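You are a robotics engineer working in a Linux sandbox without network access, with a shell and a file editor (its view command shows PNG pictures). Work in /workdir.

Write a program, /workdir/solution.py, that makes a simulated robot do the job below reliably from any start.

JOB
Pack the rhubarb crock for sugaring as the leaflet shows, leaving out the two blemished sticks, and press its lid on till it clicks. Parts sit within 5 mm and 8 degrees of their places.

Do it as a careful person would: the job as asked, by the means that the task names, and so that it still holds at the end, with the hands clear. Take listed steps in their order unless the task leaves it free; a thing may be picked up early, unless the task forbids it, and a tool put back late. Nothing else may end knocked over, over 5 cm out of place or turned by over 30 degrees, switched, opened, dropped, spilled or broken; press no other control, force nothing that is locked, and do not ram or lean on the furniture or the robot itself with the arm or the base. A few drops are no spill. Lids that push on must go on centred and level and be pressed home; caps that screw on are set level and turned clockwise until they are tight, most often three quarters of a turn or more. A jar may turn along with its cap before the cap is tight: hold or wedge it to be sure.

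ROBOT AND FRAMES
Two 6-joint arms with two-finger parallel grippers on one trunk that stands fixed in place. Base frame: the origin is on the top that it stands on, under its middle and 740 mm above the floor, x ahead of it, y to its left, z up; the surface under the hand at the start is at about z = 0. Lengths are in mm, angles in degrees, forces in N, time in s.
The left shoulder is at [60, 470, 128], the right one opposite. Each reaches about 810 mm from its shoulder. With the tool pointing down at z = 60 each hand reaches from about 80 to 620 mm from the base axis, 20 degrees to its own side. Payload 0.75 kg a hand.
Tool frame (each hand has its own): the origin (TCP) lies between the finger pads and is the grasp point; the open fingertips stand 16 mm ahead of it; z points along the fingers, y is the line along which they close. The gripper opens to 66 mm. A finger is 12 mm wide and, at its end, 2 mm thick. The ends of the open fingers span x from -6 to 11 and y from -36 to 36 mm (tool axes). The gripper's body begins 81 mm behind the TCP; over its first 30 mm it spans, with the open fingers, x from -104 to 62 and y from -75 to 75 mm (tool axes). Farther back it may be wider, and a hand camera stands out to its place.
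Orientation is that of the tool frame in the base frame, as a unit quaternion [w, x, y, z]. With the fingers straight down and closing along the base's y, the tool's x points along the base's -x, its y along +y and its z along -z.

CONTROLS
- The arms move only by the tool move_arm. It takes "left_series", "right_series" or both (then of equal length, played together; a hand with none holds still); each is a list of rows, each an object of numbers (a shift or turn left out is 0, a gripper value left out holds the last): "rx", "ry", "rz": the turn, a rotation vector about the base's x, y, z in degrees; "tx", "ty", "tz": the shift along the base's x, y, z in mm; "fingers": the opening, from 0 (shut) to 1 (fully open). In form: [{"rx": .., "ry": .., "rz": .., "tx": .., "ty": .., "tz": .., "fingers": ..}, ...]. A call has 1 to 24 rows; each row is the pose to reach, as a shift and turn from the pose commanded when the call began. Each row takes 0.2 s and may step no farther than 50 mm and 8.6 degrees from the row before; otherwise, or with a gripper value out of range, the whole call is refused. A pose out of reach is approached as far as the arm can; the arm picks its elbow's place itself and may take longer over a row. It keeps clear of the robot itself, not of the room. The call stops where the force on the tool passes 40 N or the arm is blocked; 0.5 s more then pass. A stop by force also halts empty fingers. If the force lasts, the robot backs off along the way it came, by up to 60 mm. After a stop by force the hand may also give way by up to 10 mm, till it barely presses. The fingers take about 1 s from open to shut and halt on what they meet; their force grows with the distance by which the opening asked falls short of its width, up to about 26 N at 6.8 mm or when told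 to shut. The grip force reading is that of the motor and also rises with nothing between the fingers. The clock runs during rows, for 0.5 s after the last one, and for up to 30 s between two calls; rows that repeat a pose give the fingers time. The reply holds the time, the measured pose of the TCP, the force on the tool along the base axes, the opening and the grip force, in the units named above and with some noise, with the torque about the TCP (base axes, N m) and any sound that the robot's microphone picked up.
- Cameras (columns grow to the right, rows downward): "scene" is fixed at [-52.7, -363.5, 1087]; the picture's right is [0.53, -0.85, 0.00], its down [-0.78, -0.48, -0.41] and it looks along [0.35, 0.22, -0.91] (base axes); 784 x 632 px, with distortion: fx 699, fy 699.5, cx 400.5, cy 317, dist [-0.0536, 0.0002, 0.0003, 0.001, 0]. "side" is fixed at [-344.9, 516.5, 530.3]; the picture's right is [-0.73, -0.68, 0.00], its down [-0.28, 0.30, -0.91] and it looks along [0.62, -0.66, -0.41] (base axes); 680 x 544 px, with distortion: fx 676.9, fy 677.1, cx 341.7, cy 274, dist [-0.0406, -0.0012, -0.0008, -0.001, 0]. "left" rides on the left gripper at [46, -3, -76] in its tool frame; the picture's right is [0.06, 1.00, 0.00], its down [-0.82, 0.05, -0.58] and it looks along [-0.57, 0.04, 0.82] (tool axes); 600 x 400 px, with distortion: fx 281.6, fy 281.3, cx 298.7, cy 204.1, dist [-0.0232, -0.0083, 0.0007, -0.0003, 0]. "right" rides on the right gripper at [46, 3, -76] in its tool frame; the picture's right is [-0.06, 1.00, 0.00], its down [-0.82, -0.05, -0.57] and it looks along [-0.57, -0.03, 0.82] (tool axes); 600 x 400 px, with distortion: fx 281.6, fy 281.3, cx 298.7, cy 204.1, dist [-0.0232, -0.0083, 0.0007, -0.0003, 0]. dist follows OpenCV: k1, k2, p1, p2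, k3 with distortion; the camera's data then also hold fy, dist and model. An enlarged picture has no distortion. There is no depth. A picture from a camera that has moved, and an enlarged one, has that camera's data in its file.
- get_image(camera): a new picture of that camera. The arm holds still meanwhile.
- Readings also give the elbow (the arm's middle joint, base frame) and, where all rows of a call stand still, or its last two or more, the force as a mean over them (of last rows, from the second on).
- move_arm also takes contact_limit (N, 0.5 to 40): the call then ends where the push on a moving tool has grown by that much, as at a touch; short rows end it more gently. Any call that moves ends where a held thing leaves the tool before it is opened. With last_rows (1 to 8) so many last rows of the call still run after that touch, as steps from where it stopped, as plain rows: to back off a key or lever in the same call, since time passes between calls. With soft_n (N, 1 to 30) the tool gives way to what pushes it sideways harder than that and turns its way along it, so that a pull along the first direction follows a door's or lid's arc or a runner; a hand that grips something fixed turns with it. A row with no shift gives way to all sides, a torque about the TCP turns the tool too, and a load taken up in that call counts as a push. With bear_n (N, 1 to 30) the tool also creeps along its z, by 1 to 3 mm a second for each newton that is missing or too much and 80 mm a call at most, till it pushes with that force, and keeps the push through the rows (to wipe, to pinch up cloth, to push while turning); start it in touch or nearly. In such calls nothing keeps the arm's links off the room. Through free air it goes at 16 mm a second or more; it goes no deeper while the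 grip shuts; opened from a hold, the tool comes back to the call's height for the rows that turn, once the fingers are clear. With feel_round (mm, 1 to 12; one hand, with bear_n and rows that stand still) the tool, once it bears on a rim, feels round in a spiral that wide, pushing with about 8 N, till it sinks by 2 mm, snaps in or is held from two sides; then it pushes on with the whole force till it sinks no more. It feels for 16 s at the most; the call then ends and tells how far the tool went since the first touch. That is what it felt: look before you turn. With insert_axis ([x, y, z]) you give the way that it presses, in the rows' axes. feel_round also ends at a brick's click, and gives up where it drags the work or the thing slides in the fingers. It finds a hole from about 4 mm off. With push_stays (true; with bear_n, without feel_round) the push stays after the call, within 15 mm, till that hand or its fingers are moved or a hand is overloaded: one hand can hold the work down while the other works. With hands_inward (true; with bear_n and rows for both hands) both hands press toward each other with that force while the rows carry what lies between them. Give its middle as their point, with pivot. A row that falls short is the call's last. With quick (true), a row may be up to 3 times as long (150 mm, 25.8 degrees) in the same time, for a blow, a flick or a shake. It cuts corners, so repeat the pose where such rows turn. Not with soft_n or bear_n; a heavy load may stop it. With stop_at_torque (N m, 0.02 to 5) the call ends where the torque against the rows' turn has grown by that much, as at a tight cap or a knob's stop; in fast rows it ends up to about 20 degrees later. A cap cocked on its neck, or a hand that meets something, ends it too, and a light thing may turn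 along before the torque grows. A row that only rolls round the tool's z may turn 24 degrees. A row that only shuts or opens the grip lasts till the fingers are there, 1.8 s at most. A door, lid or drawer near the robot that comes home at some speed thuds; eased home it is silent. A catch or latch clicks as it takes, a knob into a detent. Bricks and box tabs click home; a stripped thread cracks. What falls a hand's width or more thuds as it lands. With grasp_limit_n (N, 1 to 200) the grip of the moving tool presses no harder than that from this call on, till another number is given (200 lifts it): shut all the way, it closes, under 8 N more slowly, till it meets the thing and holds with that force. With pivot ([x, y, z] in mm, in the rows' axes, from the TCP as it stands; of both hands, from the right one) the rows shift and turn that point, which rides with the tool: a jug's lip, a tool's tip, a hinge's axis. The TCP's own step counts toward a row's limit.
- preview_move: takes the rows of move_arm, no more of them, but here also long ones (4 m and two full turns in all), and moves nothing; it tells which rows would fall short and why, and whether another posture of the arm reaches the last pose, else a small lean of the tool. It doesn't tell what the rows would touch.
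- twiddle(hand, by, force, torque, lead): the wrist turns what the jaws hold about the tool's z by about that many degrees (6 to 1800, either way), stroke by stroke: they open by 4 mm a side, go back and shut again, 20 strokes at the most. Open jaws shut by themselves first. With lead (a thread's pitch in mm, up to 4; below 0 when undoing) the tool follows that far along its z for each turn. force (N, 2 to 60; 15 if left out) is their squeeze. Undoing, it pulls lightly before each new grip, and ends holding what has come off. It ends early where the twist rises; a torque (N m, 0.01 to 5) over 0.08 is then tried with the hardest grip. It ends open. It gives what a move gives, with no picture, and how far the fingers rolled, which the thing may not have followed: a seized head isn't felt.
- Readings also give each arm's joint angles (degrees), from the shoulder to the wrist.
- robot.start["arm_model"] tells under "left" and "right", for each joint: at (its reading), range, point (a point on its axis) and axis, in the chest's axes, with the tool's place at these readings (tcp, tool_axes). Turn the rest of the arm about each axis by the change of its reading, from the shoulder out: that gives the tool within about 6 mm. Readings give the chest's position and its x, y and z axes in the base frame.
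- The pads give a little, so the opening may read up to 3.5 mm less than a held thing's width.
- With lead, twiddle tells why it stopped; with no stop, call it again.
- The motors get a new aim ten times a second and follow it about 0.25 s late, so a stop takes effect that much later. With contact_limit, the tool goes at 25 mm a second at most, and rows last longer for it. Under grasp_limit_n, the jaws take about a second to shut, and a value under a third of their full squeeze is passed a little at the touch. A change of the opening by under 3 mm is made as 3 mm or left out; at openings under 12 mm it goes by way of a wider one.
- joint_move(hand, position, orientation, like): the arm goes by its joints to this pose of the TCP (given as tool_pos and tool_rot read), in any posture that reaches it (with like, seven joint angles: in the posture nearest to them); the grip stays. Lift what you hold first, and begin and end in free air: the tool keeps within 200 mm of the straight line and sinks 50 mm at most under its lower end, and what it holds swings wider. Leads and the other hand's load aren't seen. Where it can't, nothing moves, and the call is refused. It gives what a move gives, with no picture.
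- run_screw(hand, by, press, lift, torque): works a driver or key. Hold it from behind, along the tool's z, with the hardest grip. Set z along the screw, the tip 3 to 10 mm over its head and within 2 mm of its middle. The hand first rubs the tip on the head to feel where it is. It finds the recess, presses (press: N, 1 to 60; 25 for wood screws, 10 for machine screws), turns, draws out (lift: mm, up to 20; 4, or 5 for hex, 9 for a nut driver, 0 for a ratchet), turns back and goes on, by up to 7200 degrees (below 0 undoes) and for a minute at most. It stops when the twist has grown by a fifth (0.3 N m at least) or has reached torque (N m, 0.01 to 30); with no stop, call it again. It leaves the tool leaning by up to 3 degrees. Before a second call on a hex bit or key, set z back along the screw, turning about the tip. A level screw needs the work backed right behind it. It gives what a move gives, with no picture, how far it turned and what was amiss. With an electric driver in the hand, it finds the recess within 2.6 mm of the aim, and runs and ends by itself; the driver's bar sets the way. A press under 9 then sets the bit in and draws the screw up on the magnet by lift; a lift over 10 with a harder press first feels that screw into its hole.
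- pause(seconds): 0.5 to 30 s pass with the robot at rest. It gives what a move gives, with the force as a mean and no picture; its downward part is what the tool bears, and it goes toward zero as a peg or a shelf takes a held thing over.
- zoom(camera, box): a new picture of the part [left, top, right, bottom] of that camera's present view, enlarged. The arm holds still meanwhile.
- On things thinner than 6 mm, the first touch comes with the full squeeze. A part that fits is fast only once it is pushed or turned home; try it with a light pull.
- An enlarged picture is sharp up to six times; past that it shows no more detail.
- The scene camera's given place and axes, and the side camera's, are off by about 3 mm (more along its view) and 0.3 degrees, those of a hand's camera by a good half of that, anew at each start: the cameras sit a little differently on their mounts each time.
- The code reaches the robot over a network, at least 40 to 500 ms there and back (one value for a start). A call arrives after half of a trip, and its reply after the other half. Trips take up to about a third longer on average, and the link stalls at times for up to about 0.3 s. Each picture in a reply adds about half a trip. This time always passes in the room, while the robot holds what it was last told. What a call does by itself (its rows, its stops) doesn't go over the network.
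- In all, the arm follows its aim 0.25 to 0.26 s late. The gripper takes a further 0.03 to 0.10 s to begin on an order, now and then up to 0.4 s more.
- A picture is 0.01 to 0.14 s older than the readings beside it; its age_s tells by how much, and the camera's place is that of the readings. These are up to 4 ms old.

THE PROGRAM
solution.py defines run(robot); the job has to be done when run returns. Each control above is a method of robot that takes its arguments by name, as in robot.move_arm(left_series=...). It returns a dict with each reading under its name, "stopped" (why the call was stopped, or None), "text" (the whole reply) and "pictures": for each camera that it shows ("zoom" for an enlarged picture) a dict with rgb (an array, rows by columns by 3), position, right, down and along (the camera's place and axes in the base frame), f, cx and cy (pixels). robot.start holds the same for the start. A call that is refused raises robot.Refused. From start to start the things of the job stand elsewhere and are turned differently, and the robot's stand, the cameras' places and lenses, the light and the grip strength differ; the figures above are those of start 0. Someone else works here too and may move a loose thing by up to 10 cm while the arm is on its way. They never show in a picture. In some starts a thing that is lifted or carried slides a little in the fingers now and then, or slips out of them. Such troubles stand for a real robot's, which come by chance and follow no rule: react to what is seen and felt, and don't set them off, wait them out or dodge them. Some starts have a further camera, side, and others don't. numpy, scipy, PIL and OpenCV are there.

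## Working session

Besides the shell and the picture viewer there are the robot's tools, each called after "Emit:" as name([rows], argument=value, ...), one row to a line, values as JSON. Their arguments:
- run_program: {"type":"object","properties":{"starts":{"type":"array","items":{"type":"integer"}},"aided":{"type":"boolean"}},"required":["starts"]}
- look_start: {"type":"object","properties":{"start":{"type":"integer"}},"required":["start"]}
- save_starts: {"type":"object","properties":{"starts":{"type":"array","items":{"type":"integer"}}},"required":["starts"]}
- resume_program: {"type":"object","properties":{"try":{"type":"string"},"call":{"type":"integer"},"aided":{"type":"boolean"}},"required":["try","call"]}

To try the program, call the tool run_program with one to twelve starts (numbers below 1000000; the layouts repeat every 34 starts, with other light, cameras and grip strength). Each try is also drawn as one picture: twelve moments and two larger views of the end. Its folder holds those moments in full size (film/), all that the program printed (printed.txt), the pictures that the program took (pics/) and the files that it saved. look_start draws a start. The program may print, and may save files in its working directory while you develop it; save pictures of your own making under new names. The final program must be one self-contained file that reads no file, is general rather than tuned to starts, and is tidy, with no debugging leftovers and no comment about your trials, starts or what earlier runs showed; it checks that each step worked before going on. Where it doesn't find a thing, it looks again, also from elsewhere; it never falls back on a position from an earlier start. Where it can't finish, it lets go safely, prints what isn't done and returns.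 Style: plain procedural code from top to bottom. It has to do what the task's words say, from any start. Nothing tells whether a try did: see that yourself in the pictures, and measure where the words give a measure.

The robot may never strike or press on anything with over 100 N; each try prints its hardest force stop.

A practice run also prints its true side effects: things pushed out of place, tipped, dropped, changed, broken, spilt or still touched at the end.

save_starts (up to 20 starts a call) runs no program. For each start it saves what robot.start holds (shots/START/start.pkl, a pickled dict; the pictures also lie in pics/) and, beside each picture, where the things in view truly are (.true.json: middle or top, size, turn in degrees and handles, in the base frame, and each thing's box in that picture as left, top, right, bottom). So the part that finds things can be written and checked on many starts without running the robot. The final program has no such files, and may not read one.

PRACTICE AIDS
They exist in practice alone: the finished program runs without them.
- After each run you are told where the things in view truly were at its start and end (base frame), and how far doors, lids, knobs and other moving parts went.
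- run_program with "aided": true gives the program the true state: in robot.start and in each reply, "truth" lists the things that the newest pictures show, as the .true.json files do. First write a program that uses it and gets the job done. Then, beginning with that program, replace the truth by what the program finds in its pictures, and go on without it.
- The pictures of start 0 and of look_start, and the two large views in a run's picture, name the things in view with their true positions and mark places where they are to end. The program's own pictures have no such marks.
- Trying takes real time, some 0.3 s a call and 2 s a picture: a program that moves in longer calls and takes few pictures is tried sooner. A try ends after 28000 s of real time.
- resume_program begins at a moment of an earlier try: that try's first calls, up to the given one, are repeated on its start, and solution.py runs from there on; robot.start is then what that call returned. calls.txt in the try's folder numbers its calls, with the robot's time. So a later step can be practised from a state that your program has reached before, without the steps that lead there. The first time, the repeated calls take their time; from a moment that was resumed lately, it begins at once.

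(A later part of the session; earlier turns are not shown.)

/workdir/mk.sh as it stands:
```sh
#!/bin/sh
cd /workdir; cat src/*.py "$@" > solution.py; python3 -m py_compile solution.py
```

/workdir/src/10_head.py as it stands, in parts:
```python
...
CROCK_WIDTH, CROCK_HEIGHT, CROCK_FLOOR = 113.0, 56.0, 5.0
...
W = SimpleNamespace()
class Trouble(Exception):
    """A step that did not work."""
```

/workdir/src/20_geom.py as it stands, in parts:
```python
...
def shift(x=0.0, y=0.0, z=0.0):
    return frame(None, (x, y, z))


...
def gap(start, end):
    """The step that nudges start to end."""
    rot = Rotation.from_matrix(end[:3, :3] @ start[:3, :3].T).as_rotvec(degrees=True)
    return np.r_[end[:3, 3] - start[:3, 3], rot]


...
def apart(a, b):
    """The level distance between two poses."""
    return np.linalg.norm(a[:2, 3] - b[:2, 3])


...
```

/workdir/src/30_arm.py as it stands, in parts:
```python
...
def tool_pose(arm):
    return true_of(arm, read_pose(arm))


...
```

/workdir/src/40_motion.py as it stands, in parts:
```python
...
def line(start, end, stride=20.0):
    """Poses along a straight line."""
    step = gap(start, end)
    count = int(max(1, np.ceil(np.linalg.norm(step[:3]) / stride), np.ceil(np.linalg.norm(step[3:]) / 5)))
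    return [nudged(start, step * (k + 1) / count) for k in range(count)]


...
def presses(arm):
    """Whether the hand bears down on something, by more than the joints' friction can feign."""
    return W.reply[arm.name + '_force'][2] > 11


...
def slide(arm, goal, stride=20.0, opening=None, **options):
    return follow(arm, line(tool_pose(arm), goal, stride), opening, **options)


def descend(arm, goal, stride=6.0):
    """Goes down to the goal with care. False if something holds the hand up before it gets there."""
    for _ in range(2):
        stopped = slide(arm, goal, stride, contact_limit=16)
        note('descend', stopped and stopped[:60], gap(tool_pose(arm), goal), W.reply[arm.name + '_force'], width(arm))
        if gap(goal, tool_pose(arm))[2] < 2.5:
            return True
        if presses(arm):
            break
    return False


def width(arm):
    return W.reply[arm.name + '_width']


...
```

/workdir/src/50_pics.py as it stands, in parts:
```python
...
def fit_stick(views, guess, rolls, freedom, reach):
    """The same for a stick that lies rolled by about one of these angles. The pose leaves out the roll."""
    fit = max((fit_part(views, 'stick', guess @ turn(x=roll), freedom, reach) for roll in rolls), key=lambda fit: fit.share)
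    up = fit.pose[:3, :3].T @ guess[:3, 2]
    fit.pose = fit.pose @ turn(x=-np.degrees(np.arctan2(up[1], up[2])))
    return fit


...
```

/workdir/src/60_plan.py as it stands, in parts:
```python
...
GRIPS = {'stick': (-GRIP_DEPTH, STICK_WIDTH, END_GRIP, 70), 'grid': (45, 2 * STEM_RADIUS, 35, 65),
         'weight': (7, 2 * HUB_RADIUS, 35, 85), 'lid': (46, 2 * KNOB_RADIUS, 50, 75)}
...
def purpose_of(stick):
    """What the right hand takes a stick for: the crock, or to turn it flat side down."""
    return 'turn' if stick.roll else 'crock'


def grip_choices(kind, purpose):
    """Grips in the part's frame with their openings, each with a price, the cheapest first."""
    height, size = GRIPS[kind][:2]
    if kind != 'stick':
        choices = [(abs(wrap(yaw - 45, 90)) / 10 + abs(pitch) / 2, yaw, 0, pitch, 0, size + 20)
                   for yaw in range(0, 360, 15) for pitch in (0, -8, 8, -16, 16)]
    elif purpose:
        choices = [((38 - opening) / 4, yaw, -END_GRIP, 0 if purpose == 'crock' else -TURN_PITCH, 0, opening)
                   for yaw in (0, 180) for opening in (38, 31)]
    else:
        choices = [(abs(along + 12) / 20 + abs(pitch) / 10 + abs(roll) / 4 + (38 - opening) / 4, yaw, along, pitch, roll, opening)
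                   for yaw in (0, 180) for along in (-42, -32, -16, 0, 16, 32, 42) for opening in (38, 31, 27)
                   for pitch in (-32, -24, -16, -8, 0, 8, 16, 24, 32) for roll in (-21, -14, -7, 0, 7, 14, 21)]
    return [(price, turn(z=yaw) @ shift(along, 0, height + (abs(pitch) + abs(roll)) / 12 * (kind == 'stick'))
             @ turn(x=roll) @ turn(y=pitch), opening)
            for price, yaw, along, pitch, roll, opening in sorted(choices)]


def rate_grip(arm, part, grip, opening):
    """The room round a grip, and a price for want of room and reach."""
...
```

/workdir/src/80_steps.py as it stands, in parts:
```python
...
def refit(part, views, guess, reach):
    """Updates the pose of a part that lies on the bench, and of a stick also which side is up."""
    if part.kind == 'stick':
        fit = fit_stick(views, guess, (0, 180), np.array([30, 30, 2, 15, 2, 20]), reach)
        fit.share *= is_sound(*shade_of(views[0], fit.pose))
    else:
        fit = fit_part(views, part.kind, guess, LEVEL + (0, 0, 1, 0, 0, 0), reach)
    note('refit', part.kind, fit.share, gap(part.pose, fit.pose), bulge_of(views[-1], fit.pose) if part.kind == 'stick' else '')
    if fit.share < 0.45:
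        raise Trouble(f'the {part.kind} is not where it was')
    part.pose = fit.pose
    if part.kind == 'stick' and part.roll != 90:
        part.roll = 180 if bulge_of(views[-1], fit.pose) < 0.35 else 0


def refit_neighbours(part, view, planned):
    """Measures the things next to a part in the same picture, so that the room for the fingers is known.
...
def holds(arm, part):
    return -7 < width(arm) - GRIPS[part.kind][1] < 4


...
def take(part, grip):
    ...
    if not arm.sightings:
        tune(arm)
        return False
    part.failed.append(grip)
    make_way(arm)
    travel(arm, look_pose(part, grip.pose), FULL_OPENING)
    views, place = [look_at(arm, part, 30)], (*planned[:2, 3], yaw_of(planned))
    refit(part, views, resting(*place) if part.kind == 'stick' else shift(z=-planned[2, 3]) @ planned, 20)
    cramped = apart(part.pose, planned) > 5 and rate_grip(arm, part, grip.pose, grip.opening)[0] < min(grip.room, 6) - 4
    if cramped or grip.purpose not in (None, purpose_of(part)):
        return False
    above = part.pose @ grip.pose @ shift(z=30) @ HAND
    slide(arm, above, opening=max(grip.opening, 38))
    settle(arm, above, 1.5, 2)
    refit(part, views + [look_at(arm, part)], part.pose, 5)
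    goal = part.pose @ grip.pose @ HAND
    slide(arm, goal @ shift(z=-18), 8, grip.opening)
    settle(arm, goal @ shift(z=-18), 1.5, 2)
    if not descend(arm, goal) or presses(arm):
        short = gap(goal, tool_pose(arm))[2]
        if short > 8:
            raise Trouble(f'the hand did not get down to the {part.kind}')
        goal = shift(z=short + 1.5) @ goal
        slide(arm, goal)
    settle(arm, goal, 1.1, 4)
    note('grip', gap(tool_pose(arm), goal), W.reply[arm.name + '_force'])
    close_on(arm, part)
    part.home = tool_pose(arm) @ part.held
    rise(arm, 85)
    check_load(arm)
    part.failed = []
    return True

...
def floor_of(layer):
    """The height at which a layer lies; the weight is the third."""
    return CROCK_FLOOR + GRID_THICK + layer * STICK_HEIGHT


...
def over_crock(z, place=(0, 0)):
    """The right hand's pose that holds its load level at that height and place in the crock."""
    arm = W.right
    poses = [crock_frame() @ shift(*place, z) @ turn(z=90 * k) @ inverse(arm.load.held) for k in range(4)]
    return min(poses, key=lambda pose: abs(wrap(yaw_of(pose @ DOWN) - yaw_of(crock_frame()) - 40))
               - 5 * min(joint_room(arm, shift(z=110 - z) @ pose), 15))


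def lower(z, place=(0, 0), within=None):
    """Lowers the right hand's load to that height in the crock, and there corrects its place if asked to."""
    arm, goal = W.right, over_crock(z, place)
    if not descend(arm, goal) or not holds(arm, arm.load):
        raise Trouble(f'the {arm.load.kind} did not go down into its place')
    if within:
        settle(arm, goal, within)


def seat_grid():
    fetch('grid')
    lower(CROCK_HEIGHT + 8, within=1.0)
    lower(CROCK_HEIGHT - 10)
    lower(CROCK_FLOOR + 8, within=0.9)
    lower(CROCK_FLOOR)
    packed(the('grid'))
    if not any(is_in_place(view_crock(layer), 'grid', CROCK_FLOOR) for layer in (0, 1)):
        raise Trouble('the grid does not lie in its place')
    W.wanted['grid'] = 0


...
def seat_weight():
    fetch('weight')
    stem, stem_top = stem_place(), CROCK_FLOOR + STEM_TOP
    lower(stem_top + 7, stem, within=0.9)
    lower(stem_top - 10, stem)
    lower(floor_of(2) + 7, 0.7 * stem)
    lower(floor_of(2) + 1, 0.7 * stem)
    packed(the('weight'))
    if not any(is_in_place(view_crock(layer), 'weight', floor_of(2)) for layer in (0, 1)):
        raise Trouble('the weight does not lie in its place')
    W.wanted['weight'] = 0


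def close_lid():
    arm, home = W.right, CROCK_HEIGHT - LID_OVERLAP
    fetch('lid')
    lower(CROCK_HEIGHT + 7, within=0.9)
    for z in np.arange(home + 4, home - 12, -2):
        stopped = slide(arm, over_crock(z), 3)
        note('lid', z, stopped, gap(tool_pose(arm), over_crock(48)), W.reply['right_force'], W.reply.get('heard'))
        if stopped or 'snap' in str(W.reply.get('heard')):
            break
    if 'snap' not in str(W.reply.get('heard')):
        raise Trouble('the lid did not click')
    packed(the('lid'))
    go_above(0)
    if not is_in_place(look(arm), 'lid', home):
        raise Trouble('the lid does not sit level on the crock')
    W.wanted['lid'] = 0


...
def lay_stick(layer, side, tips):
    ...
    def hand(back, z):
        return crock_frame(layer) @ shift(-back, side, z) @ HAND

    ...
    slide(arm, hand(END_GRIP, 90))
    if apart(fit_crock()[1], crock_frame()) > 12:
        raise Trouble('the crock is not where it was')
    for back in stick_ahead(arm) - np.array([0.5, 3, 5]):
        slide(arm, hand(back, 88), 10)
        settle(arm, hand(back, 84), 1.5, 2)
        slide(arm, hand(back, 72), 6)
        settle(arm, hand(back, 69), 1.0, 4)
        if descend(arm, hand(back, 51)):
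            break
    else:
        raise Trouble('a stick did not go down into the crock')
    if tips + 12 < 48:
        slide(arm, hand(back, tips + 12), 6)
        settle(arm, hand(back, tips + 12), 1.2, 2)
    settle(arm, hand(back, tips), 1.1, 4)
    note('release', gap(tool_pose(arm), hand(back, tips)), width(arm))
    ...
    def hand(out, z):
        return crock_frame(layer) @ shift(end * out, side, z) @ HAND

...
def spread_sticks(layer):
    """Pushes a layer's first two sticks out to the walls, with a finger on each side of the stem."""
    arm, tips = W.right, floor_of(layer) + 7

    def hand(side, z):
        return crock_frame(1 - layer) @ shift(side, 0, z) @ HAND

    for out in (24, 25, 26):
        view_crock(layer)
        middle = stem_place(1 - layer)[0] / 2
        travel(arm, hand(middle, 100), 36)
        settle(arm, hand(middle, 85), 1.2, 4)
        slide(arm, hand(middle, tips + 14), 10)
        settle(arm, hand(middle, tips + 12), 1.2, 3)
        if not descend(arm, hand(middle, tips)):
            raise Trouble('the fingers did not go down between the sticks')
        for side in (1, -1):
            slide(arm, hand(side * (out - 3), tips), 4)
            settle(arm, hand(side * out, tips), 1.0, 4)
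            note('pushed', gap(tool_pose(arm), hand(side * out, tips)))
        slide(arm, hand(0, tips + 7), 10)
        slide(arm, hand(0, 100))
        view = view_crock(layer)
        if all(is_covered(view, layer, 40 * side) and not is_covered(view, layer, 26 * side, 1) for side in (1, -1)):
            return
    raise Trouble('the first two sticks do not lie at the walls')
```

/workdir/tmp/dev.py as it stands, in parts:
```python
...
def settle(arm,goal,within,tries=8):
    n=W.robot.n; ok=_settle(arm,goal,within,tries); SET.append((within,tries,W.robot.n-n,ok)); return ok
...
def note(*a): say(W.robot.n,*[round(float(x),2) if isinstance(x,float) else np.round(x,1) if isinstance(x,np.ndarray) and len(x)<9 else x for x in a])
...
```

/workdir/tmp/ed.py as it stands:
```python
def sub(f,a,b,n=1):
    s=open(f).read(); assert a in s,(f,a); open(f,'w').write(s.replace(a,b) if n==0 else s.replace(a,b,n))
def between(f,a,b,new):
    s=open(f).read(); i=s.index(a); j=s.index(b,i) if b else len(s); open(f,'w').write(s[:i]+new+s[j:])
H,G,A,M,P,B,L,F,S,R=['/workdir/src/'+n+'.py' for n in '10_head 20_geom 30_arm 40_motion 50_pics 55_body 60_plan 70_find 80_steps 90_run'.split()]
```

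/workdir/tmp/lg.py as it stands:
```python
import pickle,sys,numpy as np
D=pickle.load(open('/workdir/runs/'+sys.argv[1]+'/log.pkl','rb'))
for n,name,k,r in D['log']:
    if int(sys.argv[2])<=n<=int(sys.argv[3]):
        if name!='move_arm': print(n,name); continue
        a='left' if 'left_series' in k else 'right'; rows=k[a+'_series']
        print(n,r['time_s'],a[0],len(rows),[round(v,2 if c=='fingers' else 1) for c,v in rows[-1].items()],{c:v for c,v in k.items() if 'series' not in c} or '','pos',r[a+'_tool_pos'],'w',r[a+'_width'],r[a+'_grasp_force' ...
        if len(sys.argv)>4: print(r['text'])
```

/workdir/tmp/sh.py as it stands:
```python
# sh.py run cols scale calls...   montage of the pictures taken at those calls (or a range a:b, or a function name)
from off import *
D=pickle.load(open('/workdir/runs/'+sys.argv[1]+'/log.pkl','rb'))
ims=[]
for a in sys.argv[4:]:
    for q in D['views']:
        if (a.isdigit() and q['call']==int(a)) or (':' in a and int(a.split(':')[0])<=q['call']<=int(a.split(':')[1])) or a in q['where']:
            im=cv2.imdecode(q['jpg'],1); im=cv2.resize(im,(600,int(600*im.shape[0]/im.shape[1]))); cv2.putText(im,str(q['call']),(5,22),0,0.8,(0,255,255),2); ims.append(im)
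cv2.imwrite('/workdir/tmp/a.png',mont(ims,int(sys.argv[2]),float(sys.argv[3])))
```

```bash
cd /workdir && grep -n -A32 "STEP the lid" runs/014_start198/dev.txt | cut -c1-190 | grep -v TRUE | head -34; cd tmp; python3 sh.py 014_start198 3 0.8 470:530
```

```text
284:436 STEP the lid ()
285-438 crock 0.88 [-0.3 -0.1 -0.   0.2]
286-438 top 0.95 [1.  1.1]
288-440 refit lid 0.96 [ 0.6  3.7 -0.1  0.   0.   0.1] 
289-444 refit lid 0.95 [-0.1 -0.   0.6  0.   0.  -0. ] 
290-446 descend None [ 0.6  0.4  1.1  0.  -0.4 -0.1] [1.3, -0.2, 4.8] 50.0
291-446 grip [ 0.6  0.4  1.1  0.  -0.4 -0.1] [1.3, -0.2, 4.8]
292-449 load lid 0.46 [ 6.7 -0.2 -6.1  1.3 -2.3 -0.5] 0 29.4
293-450 TROUBLE the right arm was stopped on its way (stopped in row 1 (right hand): the held thing left the tool; the commanded pose is now the measured one)
294-453 survey []
295-456 crock 0.88 [-0.   0.   0.5  0. ]
296-456 top 0.96 [1.  1.1]
298-458 refit lid 0.96 [ 0.6  4.2 -0.1  0.   0.  -0.2] 
299-461 refit lid 0.89 [ 0.2 -0.1  0.1  0.   0.   0. ] 
300-463 descend None [-0.1  0.4  1.8  0.  -0.2  0.2] [1.6, 0.0, 3.1] 49.6
301-463 grip [-0.1  0.4  1.8  0.  -0.2  0.2] [1.6, 0.0, 3.1]
302-466 load lid 0.98 [ 0.1 -0.3 -0.1  0.1  1.   0.2] 0 28.6
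303-468 load lid 0.9 [-0.4 -0.5 -0.  -0.  -0.1 -0.2] 0 28.6
304-469 descend None [ 0.6  0.1 -0.5  0.1  0.   0. ] [0.2, 1.8, 2.8] 28.6
305-470 lid 52.0 None [-0.7  0.4 -3.7  0.1  0.  -0.1] [0.5, 0.4, 4.3] None
306-471 lid 50.0 None [-0.8  0.4 -1.7  0.2 -0.1  0.2] [1.4, -0.6, 3.4] None
307-472 lid 48.0 None [-0.5  0.3  0.1 -0.   0.1  0.1] [3.3, 2.6, 8.4] None
308-473 lid 46.0 None [-0.7  0.2  0.1 -0.2  0.2  0.1] [2.1, 1.3, 10.7] None
309-474 lid 44.0 None [-0.7  0.8  0.9 -0.2  0.2  0.1] [0.9, -0.8, 15.1] snap
310-478 in place lid 0.92 [-0.   0.4 -2.2  0.8  0.8  0.1]
```

```bash
cd /workdir/tmp; python3 sh.py 014_start198 3 0.8 444:453 466; python3 lg.py 014_start198 446 452 | cut -c1-220; python3 - <<'E'
import pickle
D=pickle.load(open('/workdir/runs/014_start198/log.pkl','rb'))
for n,name,k,r in D['log']:
    if 444<=n<=454:
        print(n,[(t['centre'],t['yaw'],t['tilt']) for t in r.get('truth',[]) if t['name']=='crock lid'],r.get('heard'))
E
```

```text
446 615.8 r 3 [0.2, -0.0, -17.1, -0.1, -0.2, -0.2] {'contact_limit': 16} pos [341.6, -556.8, 64.0] w 50.0 0.0 F [1.3, -0.2, 4.8]  
447 616.6 r 1 [2.5, -0.7, 5.1, -0.4, -0.7, 0.4, 0.0]  pos [341.6, -556.8, 63.8] w 28.3 24.9 F [1.1, -1.1, -0.6]  
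448 618.3 r 6 [0.1, -0.5, 91.3, -0.4, -0.9, -0.3]  pos [343.0, -557.7, 150.7] w 29.4 0.0 F [-0.5, 0.8, -5.4]  
449 zoom
450 619.6 r 18 [-55.9, 361.8, 14.6, -1.7, 3.5, 69.2]  pos [343.0, -558.6, 153.1] w 0.0 19.5 F [1.6, -0.9, 1.7] stopped in row 1 (right hand): the held thing left the tool; the commanded pose is now the measured one 
451 622.4 l 11 [-173.9, 165.0, -16.3, -1.7, 2.0, 54.5, 1.0]  pos [130.0, 721.9, 286.1] w 65.9 0.0 F [0.3, -0.3, -0.8]  
452 625.6 r 13 [-223.4, -154.8, 155.4, -0.8, -0.6, -50.6, 1.0]  pos [123.1, -712.9, 305.5] w 65.5 0.0 F [-0.8, 2.1, -7.0]  
444 [([341.0, -558.0, 29.0], 110.0, 0)] None
445 [([341.0, -558.0, 29.0], 110.0, 0)] None
446 [([341.0, -558.0, 29.0], 110.0, 0)] None
447 [([341.0, -558.0, 29.0], 110.0, 0)] None
448 [([342.0, -561.0, 59.0], 109.0, 2)] None
449 [([343.0, -565.0, 37.0], 109.0, 5)] None
450 [([342.0, -573.0, 29.0], 116.0, 0)] None
451 [([342.0, -573.0, 29.0], 116.0, 0)] None
452 [([342.0, -573.0, 29.0], 116.0, 0)] None
453 [([342.0, -573.0, 29.0], 116.0, 0)] None
454 [([342.0, -573.0, 29.0], 116.0, 0)] None
```

View /workdir/tmp/a.png

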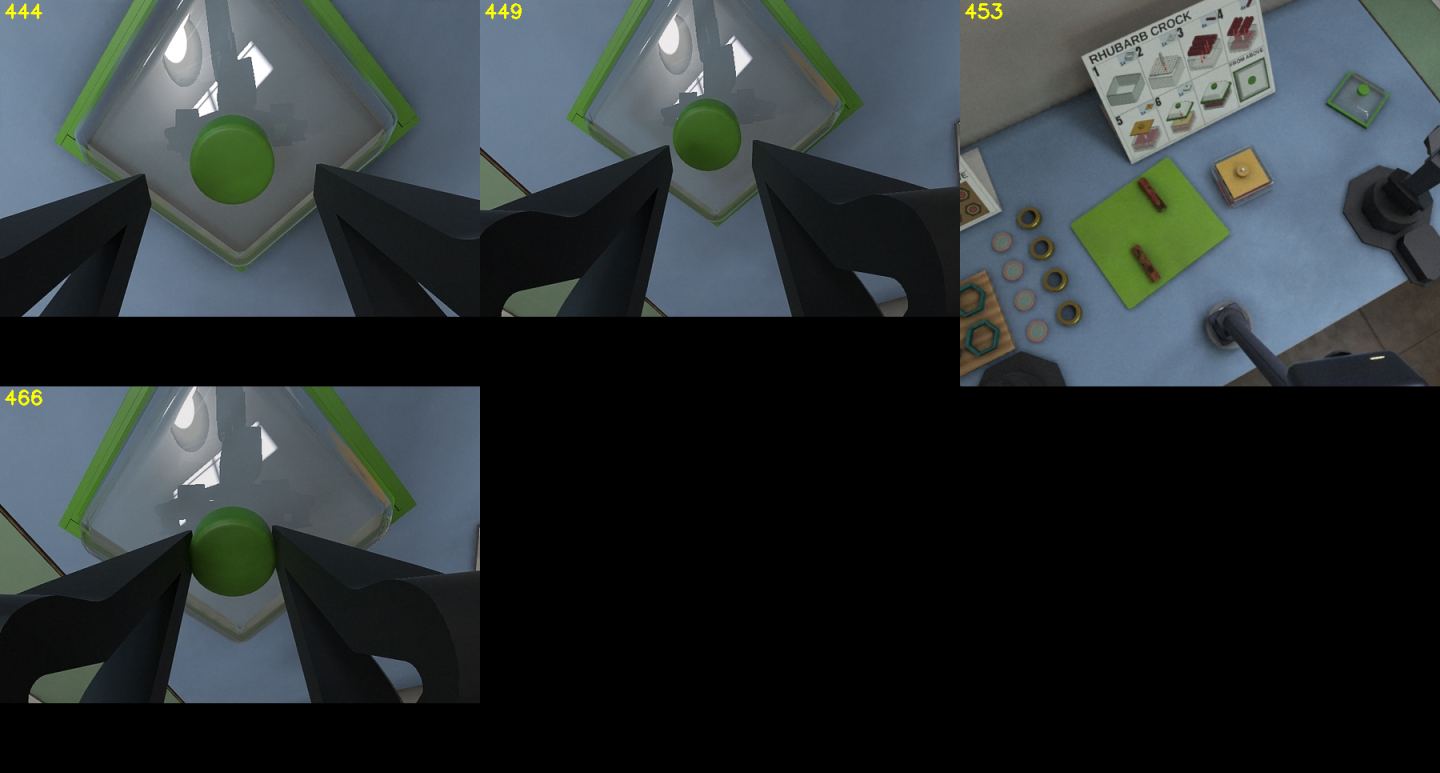

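```bash
cd /workdir/tmp && python3 - <<'E'
exec(open('/workdir/tmp/ed.py').read())
between(M,"def descend(","def width(",'''def descend(arm, goal):
    """Goes down to the goal step by step, unless something holds the hand up. Returns the height that is left."""
    for pose in line(tool_pose(arm), goal, 5):
        if slide(arm, pose) or presses(arm):
            break
    note('descend', gap(tool_pose(arm), goal), W.reply[arm.name + '_force'], width(arm))
    return gap(goal, tool_pose(arm))[2]


''')
sub(S,"""    return -7 < width(arm) - GRIPS[part.kind][1] < 4
""","""    return -7 < width(arm) - GRIPS[part.kind][1] < 4 and W.reply[arm.name + '_grasp_force'] > 5
""")
sub(S,"""        fit = fit_stick(views, guess, (0, 180), np.array([30, 30, 2, 15, 2, 20]), reach)
""","""        for rolls in ((0, 180), range(0, 360, 45)):
            fit = fit_stick(views, guess, rolls, np.array([30, 30, 2, 15, 2, 20]), reach)
            if fit.share > 0.6:
                break
""")
sub(S,"""    cramped = apart(part.pose, planned) > 5 and rate_grip(arm, part, grip.pose, grip.opening)[0] < min(grip.room, 6) - 4
    if cramped or grip.purpose not in (None, purpose_of(part)):
        return False
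""","""    refit_neighbours(part, views[0], planned)
    room = rate_grip(arm, part, grip.pose, grip.opening)[0]
    note('room', grip.room, room)
    if room < min(grip.room, 5) - 3 or grip.purpose not in (None, purpose_of(part)):
        return False
""")
sub(S,"""    if not descend(arm, goal) or presses(arm):
        short = gap(goal, tool_pose(arm))[2]
        if short > 8:
            raise Trouble(f'the hand did not get down to the {part.kind}')
        goal = shift(z=short + 1.5) @ goal
        slide(arm, goal)
""","""    short = descend(arm, goal)
    if short > 8:
        raise Trouble(f'the hand did not get down to the {part.kind}')
    if presses(arm):
        goal = shift(z=short + 1.5) @ goal
        slide(arm, goal)
""")
sub(S,"""def lower(z, place=(0, 0), within=None):
    \"\"\"Lowers the right hand's load to that height in the crock, and there corrects its place if asked to.\"\"\"
    arm, goal = W.right, over_crock(z, place)
    if not descend(arm, goal) or not holds(arm, arm.load):
        raise Trouble(f'the {arm.load.kind} did not go down into its place')
    if within:
        settle(arm, goal, within)
""","""def hover(z, place=(0, 0)):
    \"\"\"Brings the right hand's load exactly to a height and place at which it hangs free.\"\"\"
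    slide(W.right, over_crock(z, place), 6)
    settle(W.right, over_crock(z, place), 0.9)


def lower(z, place=(0, 0), slack=3.0):
    \"\"\"Lowers the right hand's load to that height in the crock, or to within the slack if it touches sooner.\"\"\"
    arm = W.right
    if descend(arm, over_crock(z, place)) > slack or not holds(arm, arm.load):
        raise Trouble(f'the {arm.load.kind} did not go down into its place')
""")
sub(S,"""    lower(CROCK_HEIGHT + 8, within=1.0)
    lower(CROCK_HEIGHT - 10)
    lower(CROCK_FLOOR + 8, within=0.9)
    lower(CROCK_FLOOR)
""","""    hover(CROCK_HEIGHT + 8)
    lower(CROCK_FLOOR + 8)
    hover(CROCK_FLOOR + 8)
    lower(CROCK_FLOOR, slack=5)
""")
sub(S,"""    lower(stem_top + 7, stem, within=0.9)
    lower(stem_top - 10, stem)
    lower(floor_of(2) + 7, 0.7 * stem)
    lower(floor_of(2) + 1, 0.7 * stem)
""","""    hover(stem_top + 7, stem)
    lower(stem_top - 10, stem)
    lower(floor_of(2) + 1, 0.7 * stem, slack=6)
""")
sub(S,"    lower(CROCK_HEIGHT + 7, within=0.9)\n","    hover(CROCK_HEIGHT + 7)\n")
sub(S,"        if descend(arm, hand(back, 51)):","        if descend(arm, hand(back, 51)) < 2.5:")
sub(S,"        if not descend(arm, hand(middle, tips)):","        if descend(arm, hand(middle, tips)) > 2.5:")
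sub(L,"for along in (-42, -32, -16, 0, 16, 32, 42)","for along in range(-42, 43, 7)")
E
cd .. && ./mk.sh tmp/dev.py && grep -n "descend\|lower(\|hover(" src/*.py | cut -c1-140
```

```text
src/40_motion.py:100:def descend(arm, goal):
src/40_motion.py:105:    note('descend', gap(tool_pose(arm), goal), W.reply[arm.name + '_force'], width(arm))
src/80_steps.py:113:    short = descend(arm, goal)
src/80_steps.py:298:def hover(z, place=(0, 0)):
src/80_steps.py:304:def lower(z, place=(0, 0), slack=3.0):
src/80_steps.py:307:    if descend(arm, over_crock(z, place)) > slack or not holds(arm, arm.load):
src/80_steps.py:313:    hover(CROCK_HEIGHT + 8)
src/80_steps.py:314:    lower(CROCK_FLOOR + 8)
src/80_steps.py:315:    hover(CROCK_FLOOR + 8)
src/80_steps.py:316:    lower(CROCK_FLOOR, slack=5)
src/80_steps.py:334:    hover(stem_top + 7, stem)
src/80_steps.py:335:    lower(stem_top - 10, stem)
src/80_steps.py:336:    lower(floor_of(2) + 1, 0.7 * stem, slack=6)
src/80_steps.py:346:    hover(CROCK_HEIGHT + 7)
src/80_steps.py:425:        if descend(arm, hand(back, 51)) < 2.5:
src/80_steps.py:480:        if descend(arm, hand(middle, tips)) > 2.5:
```

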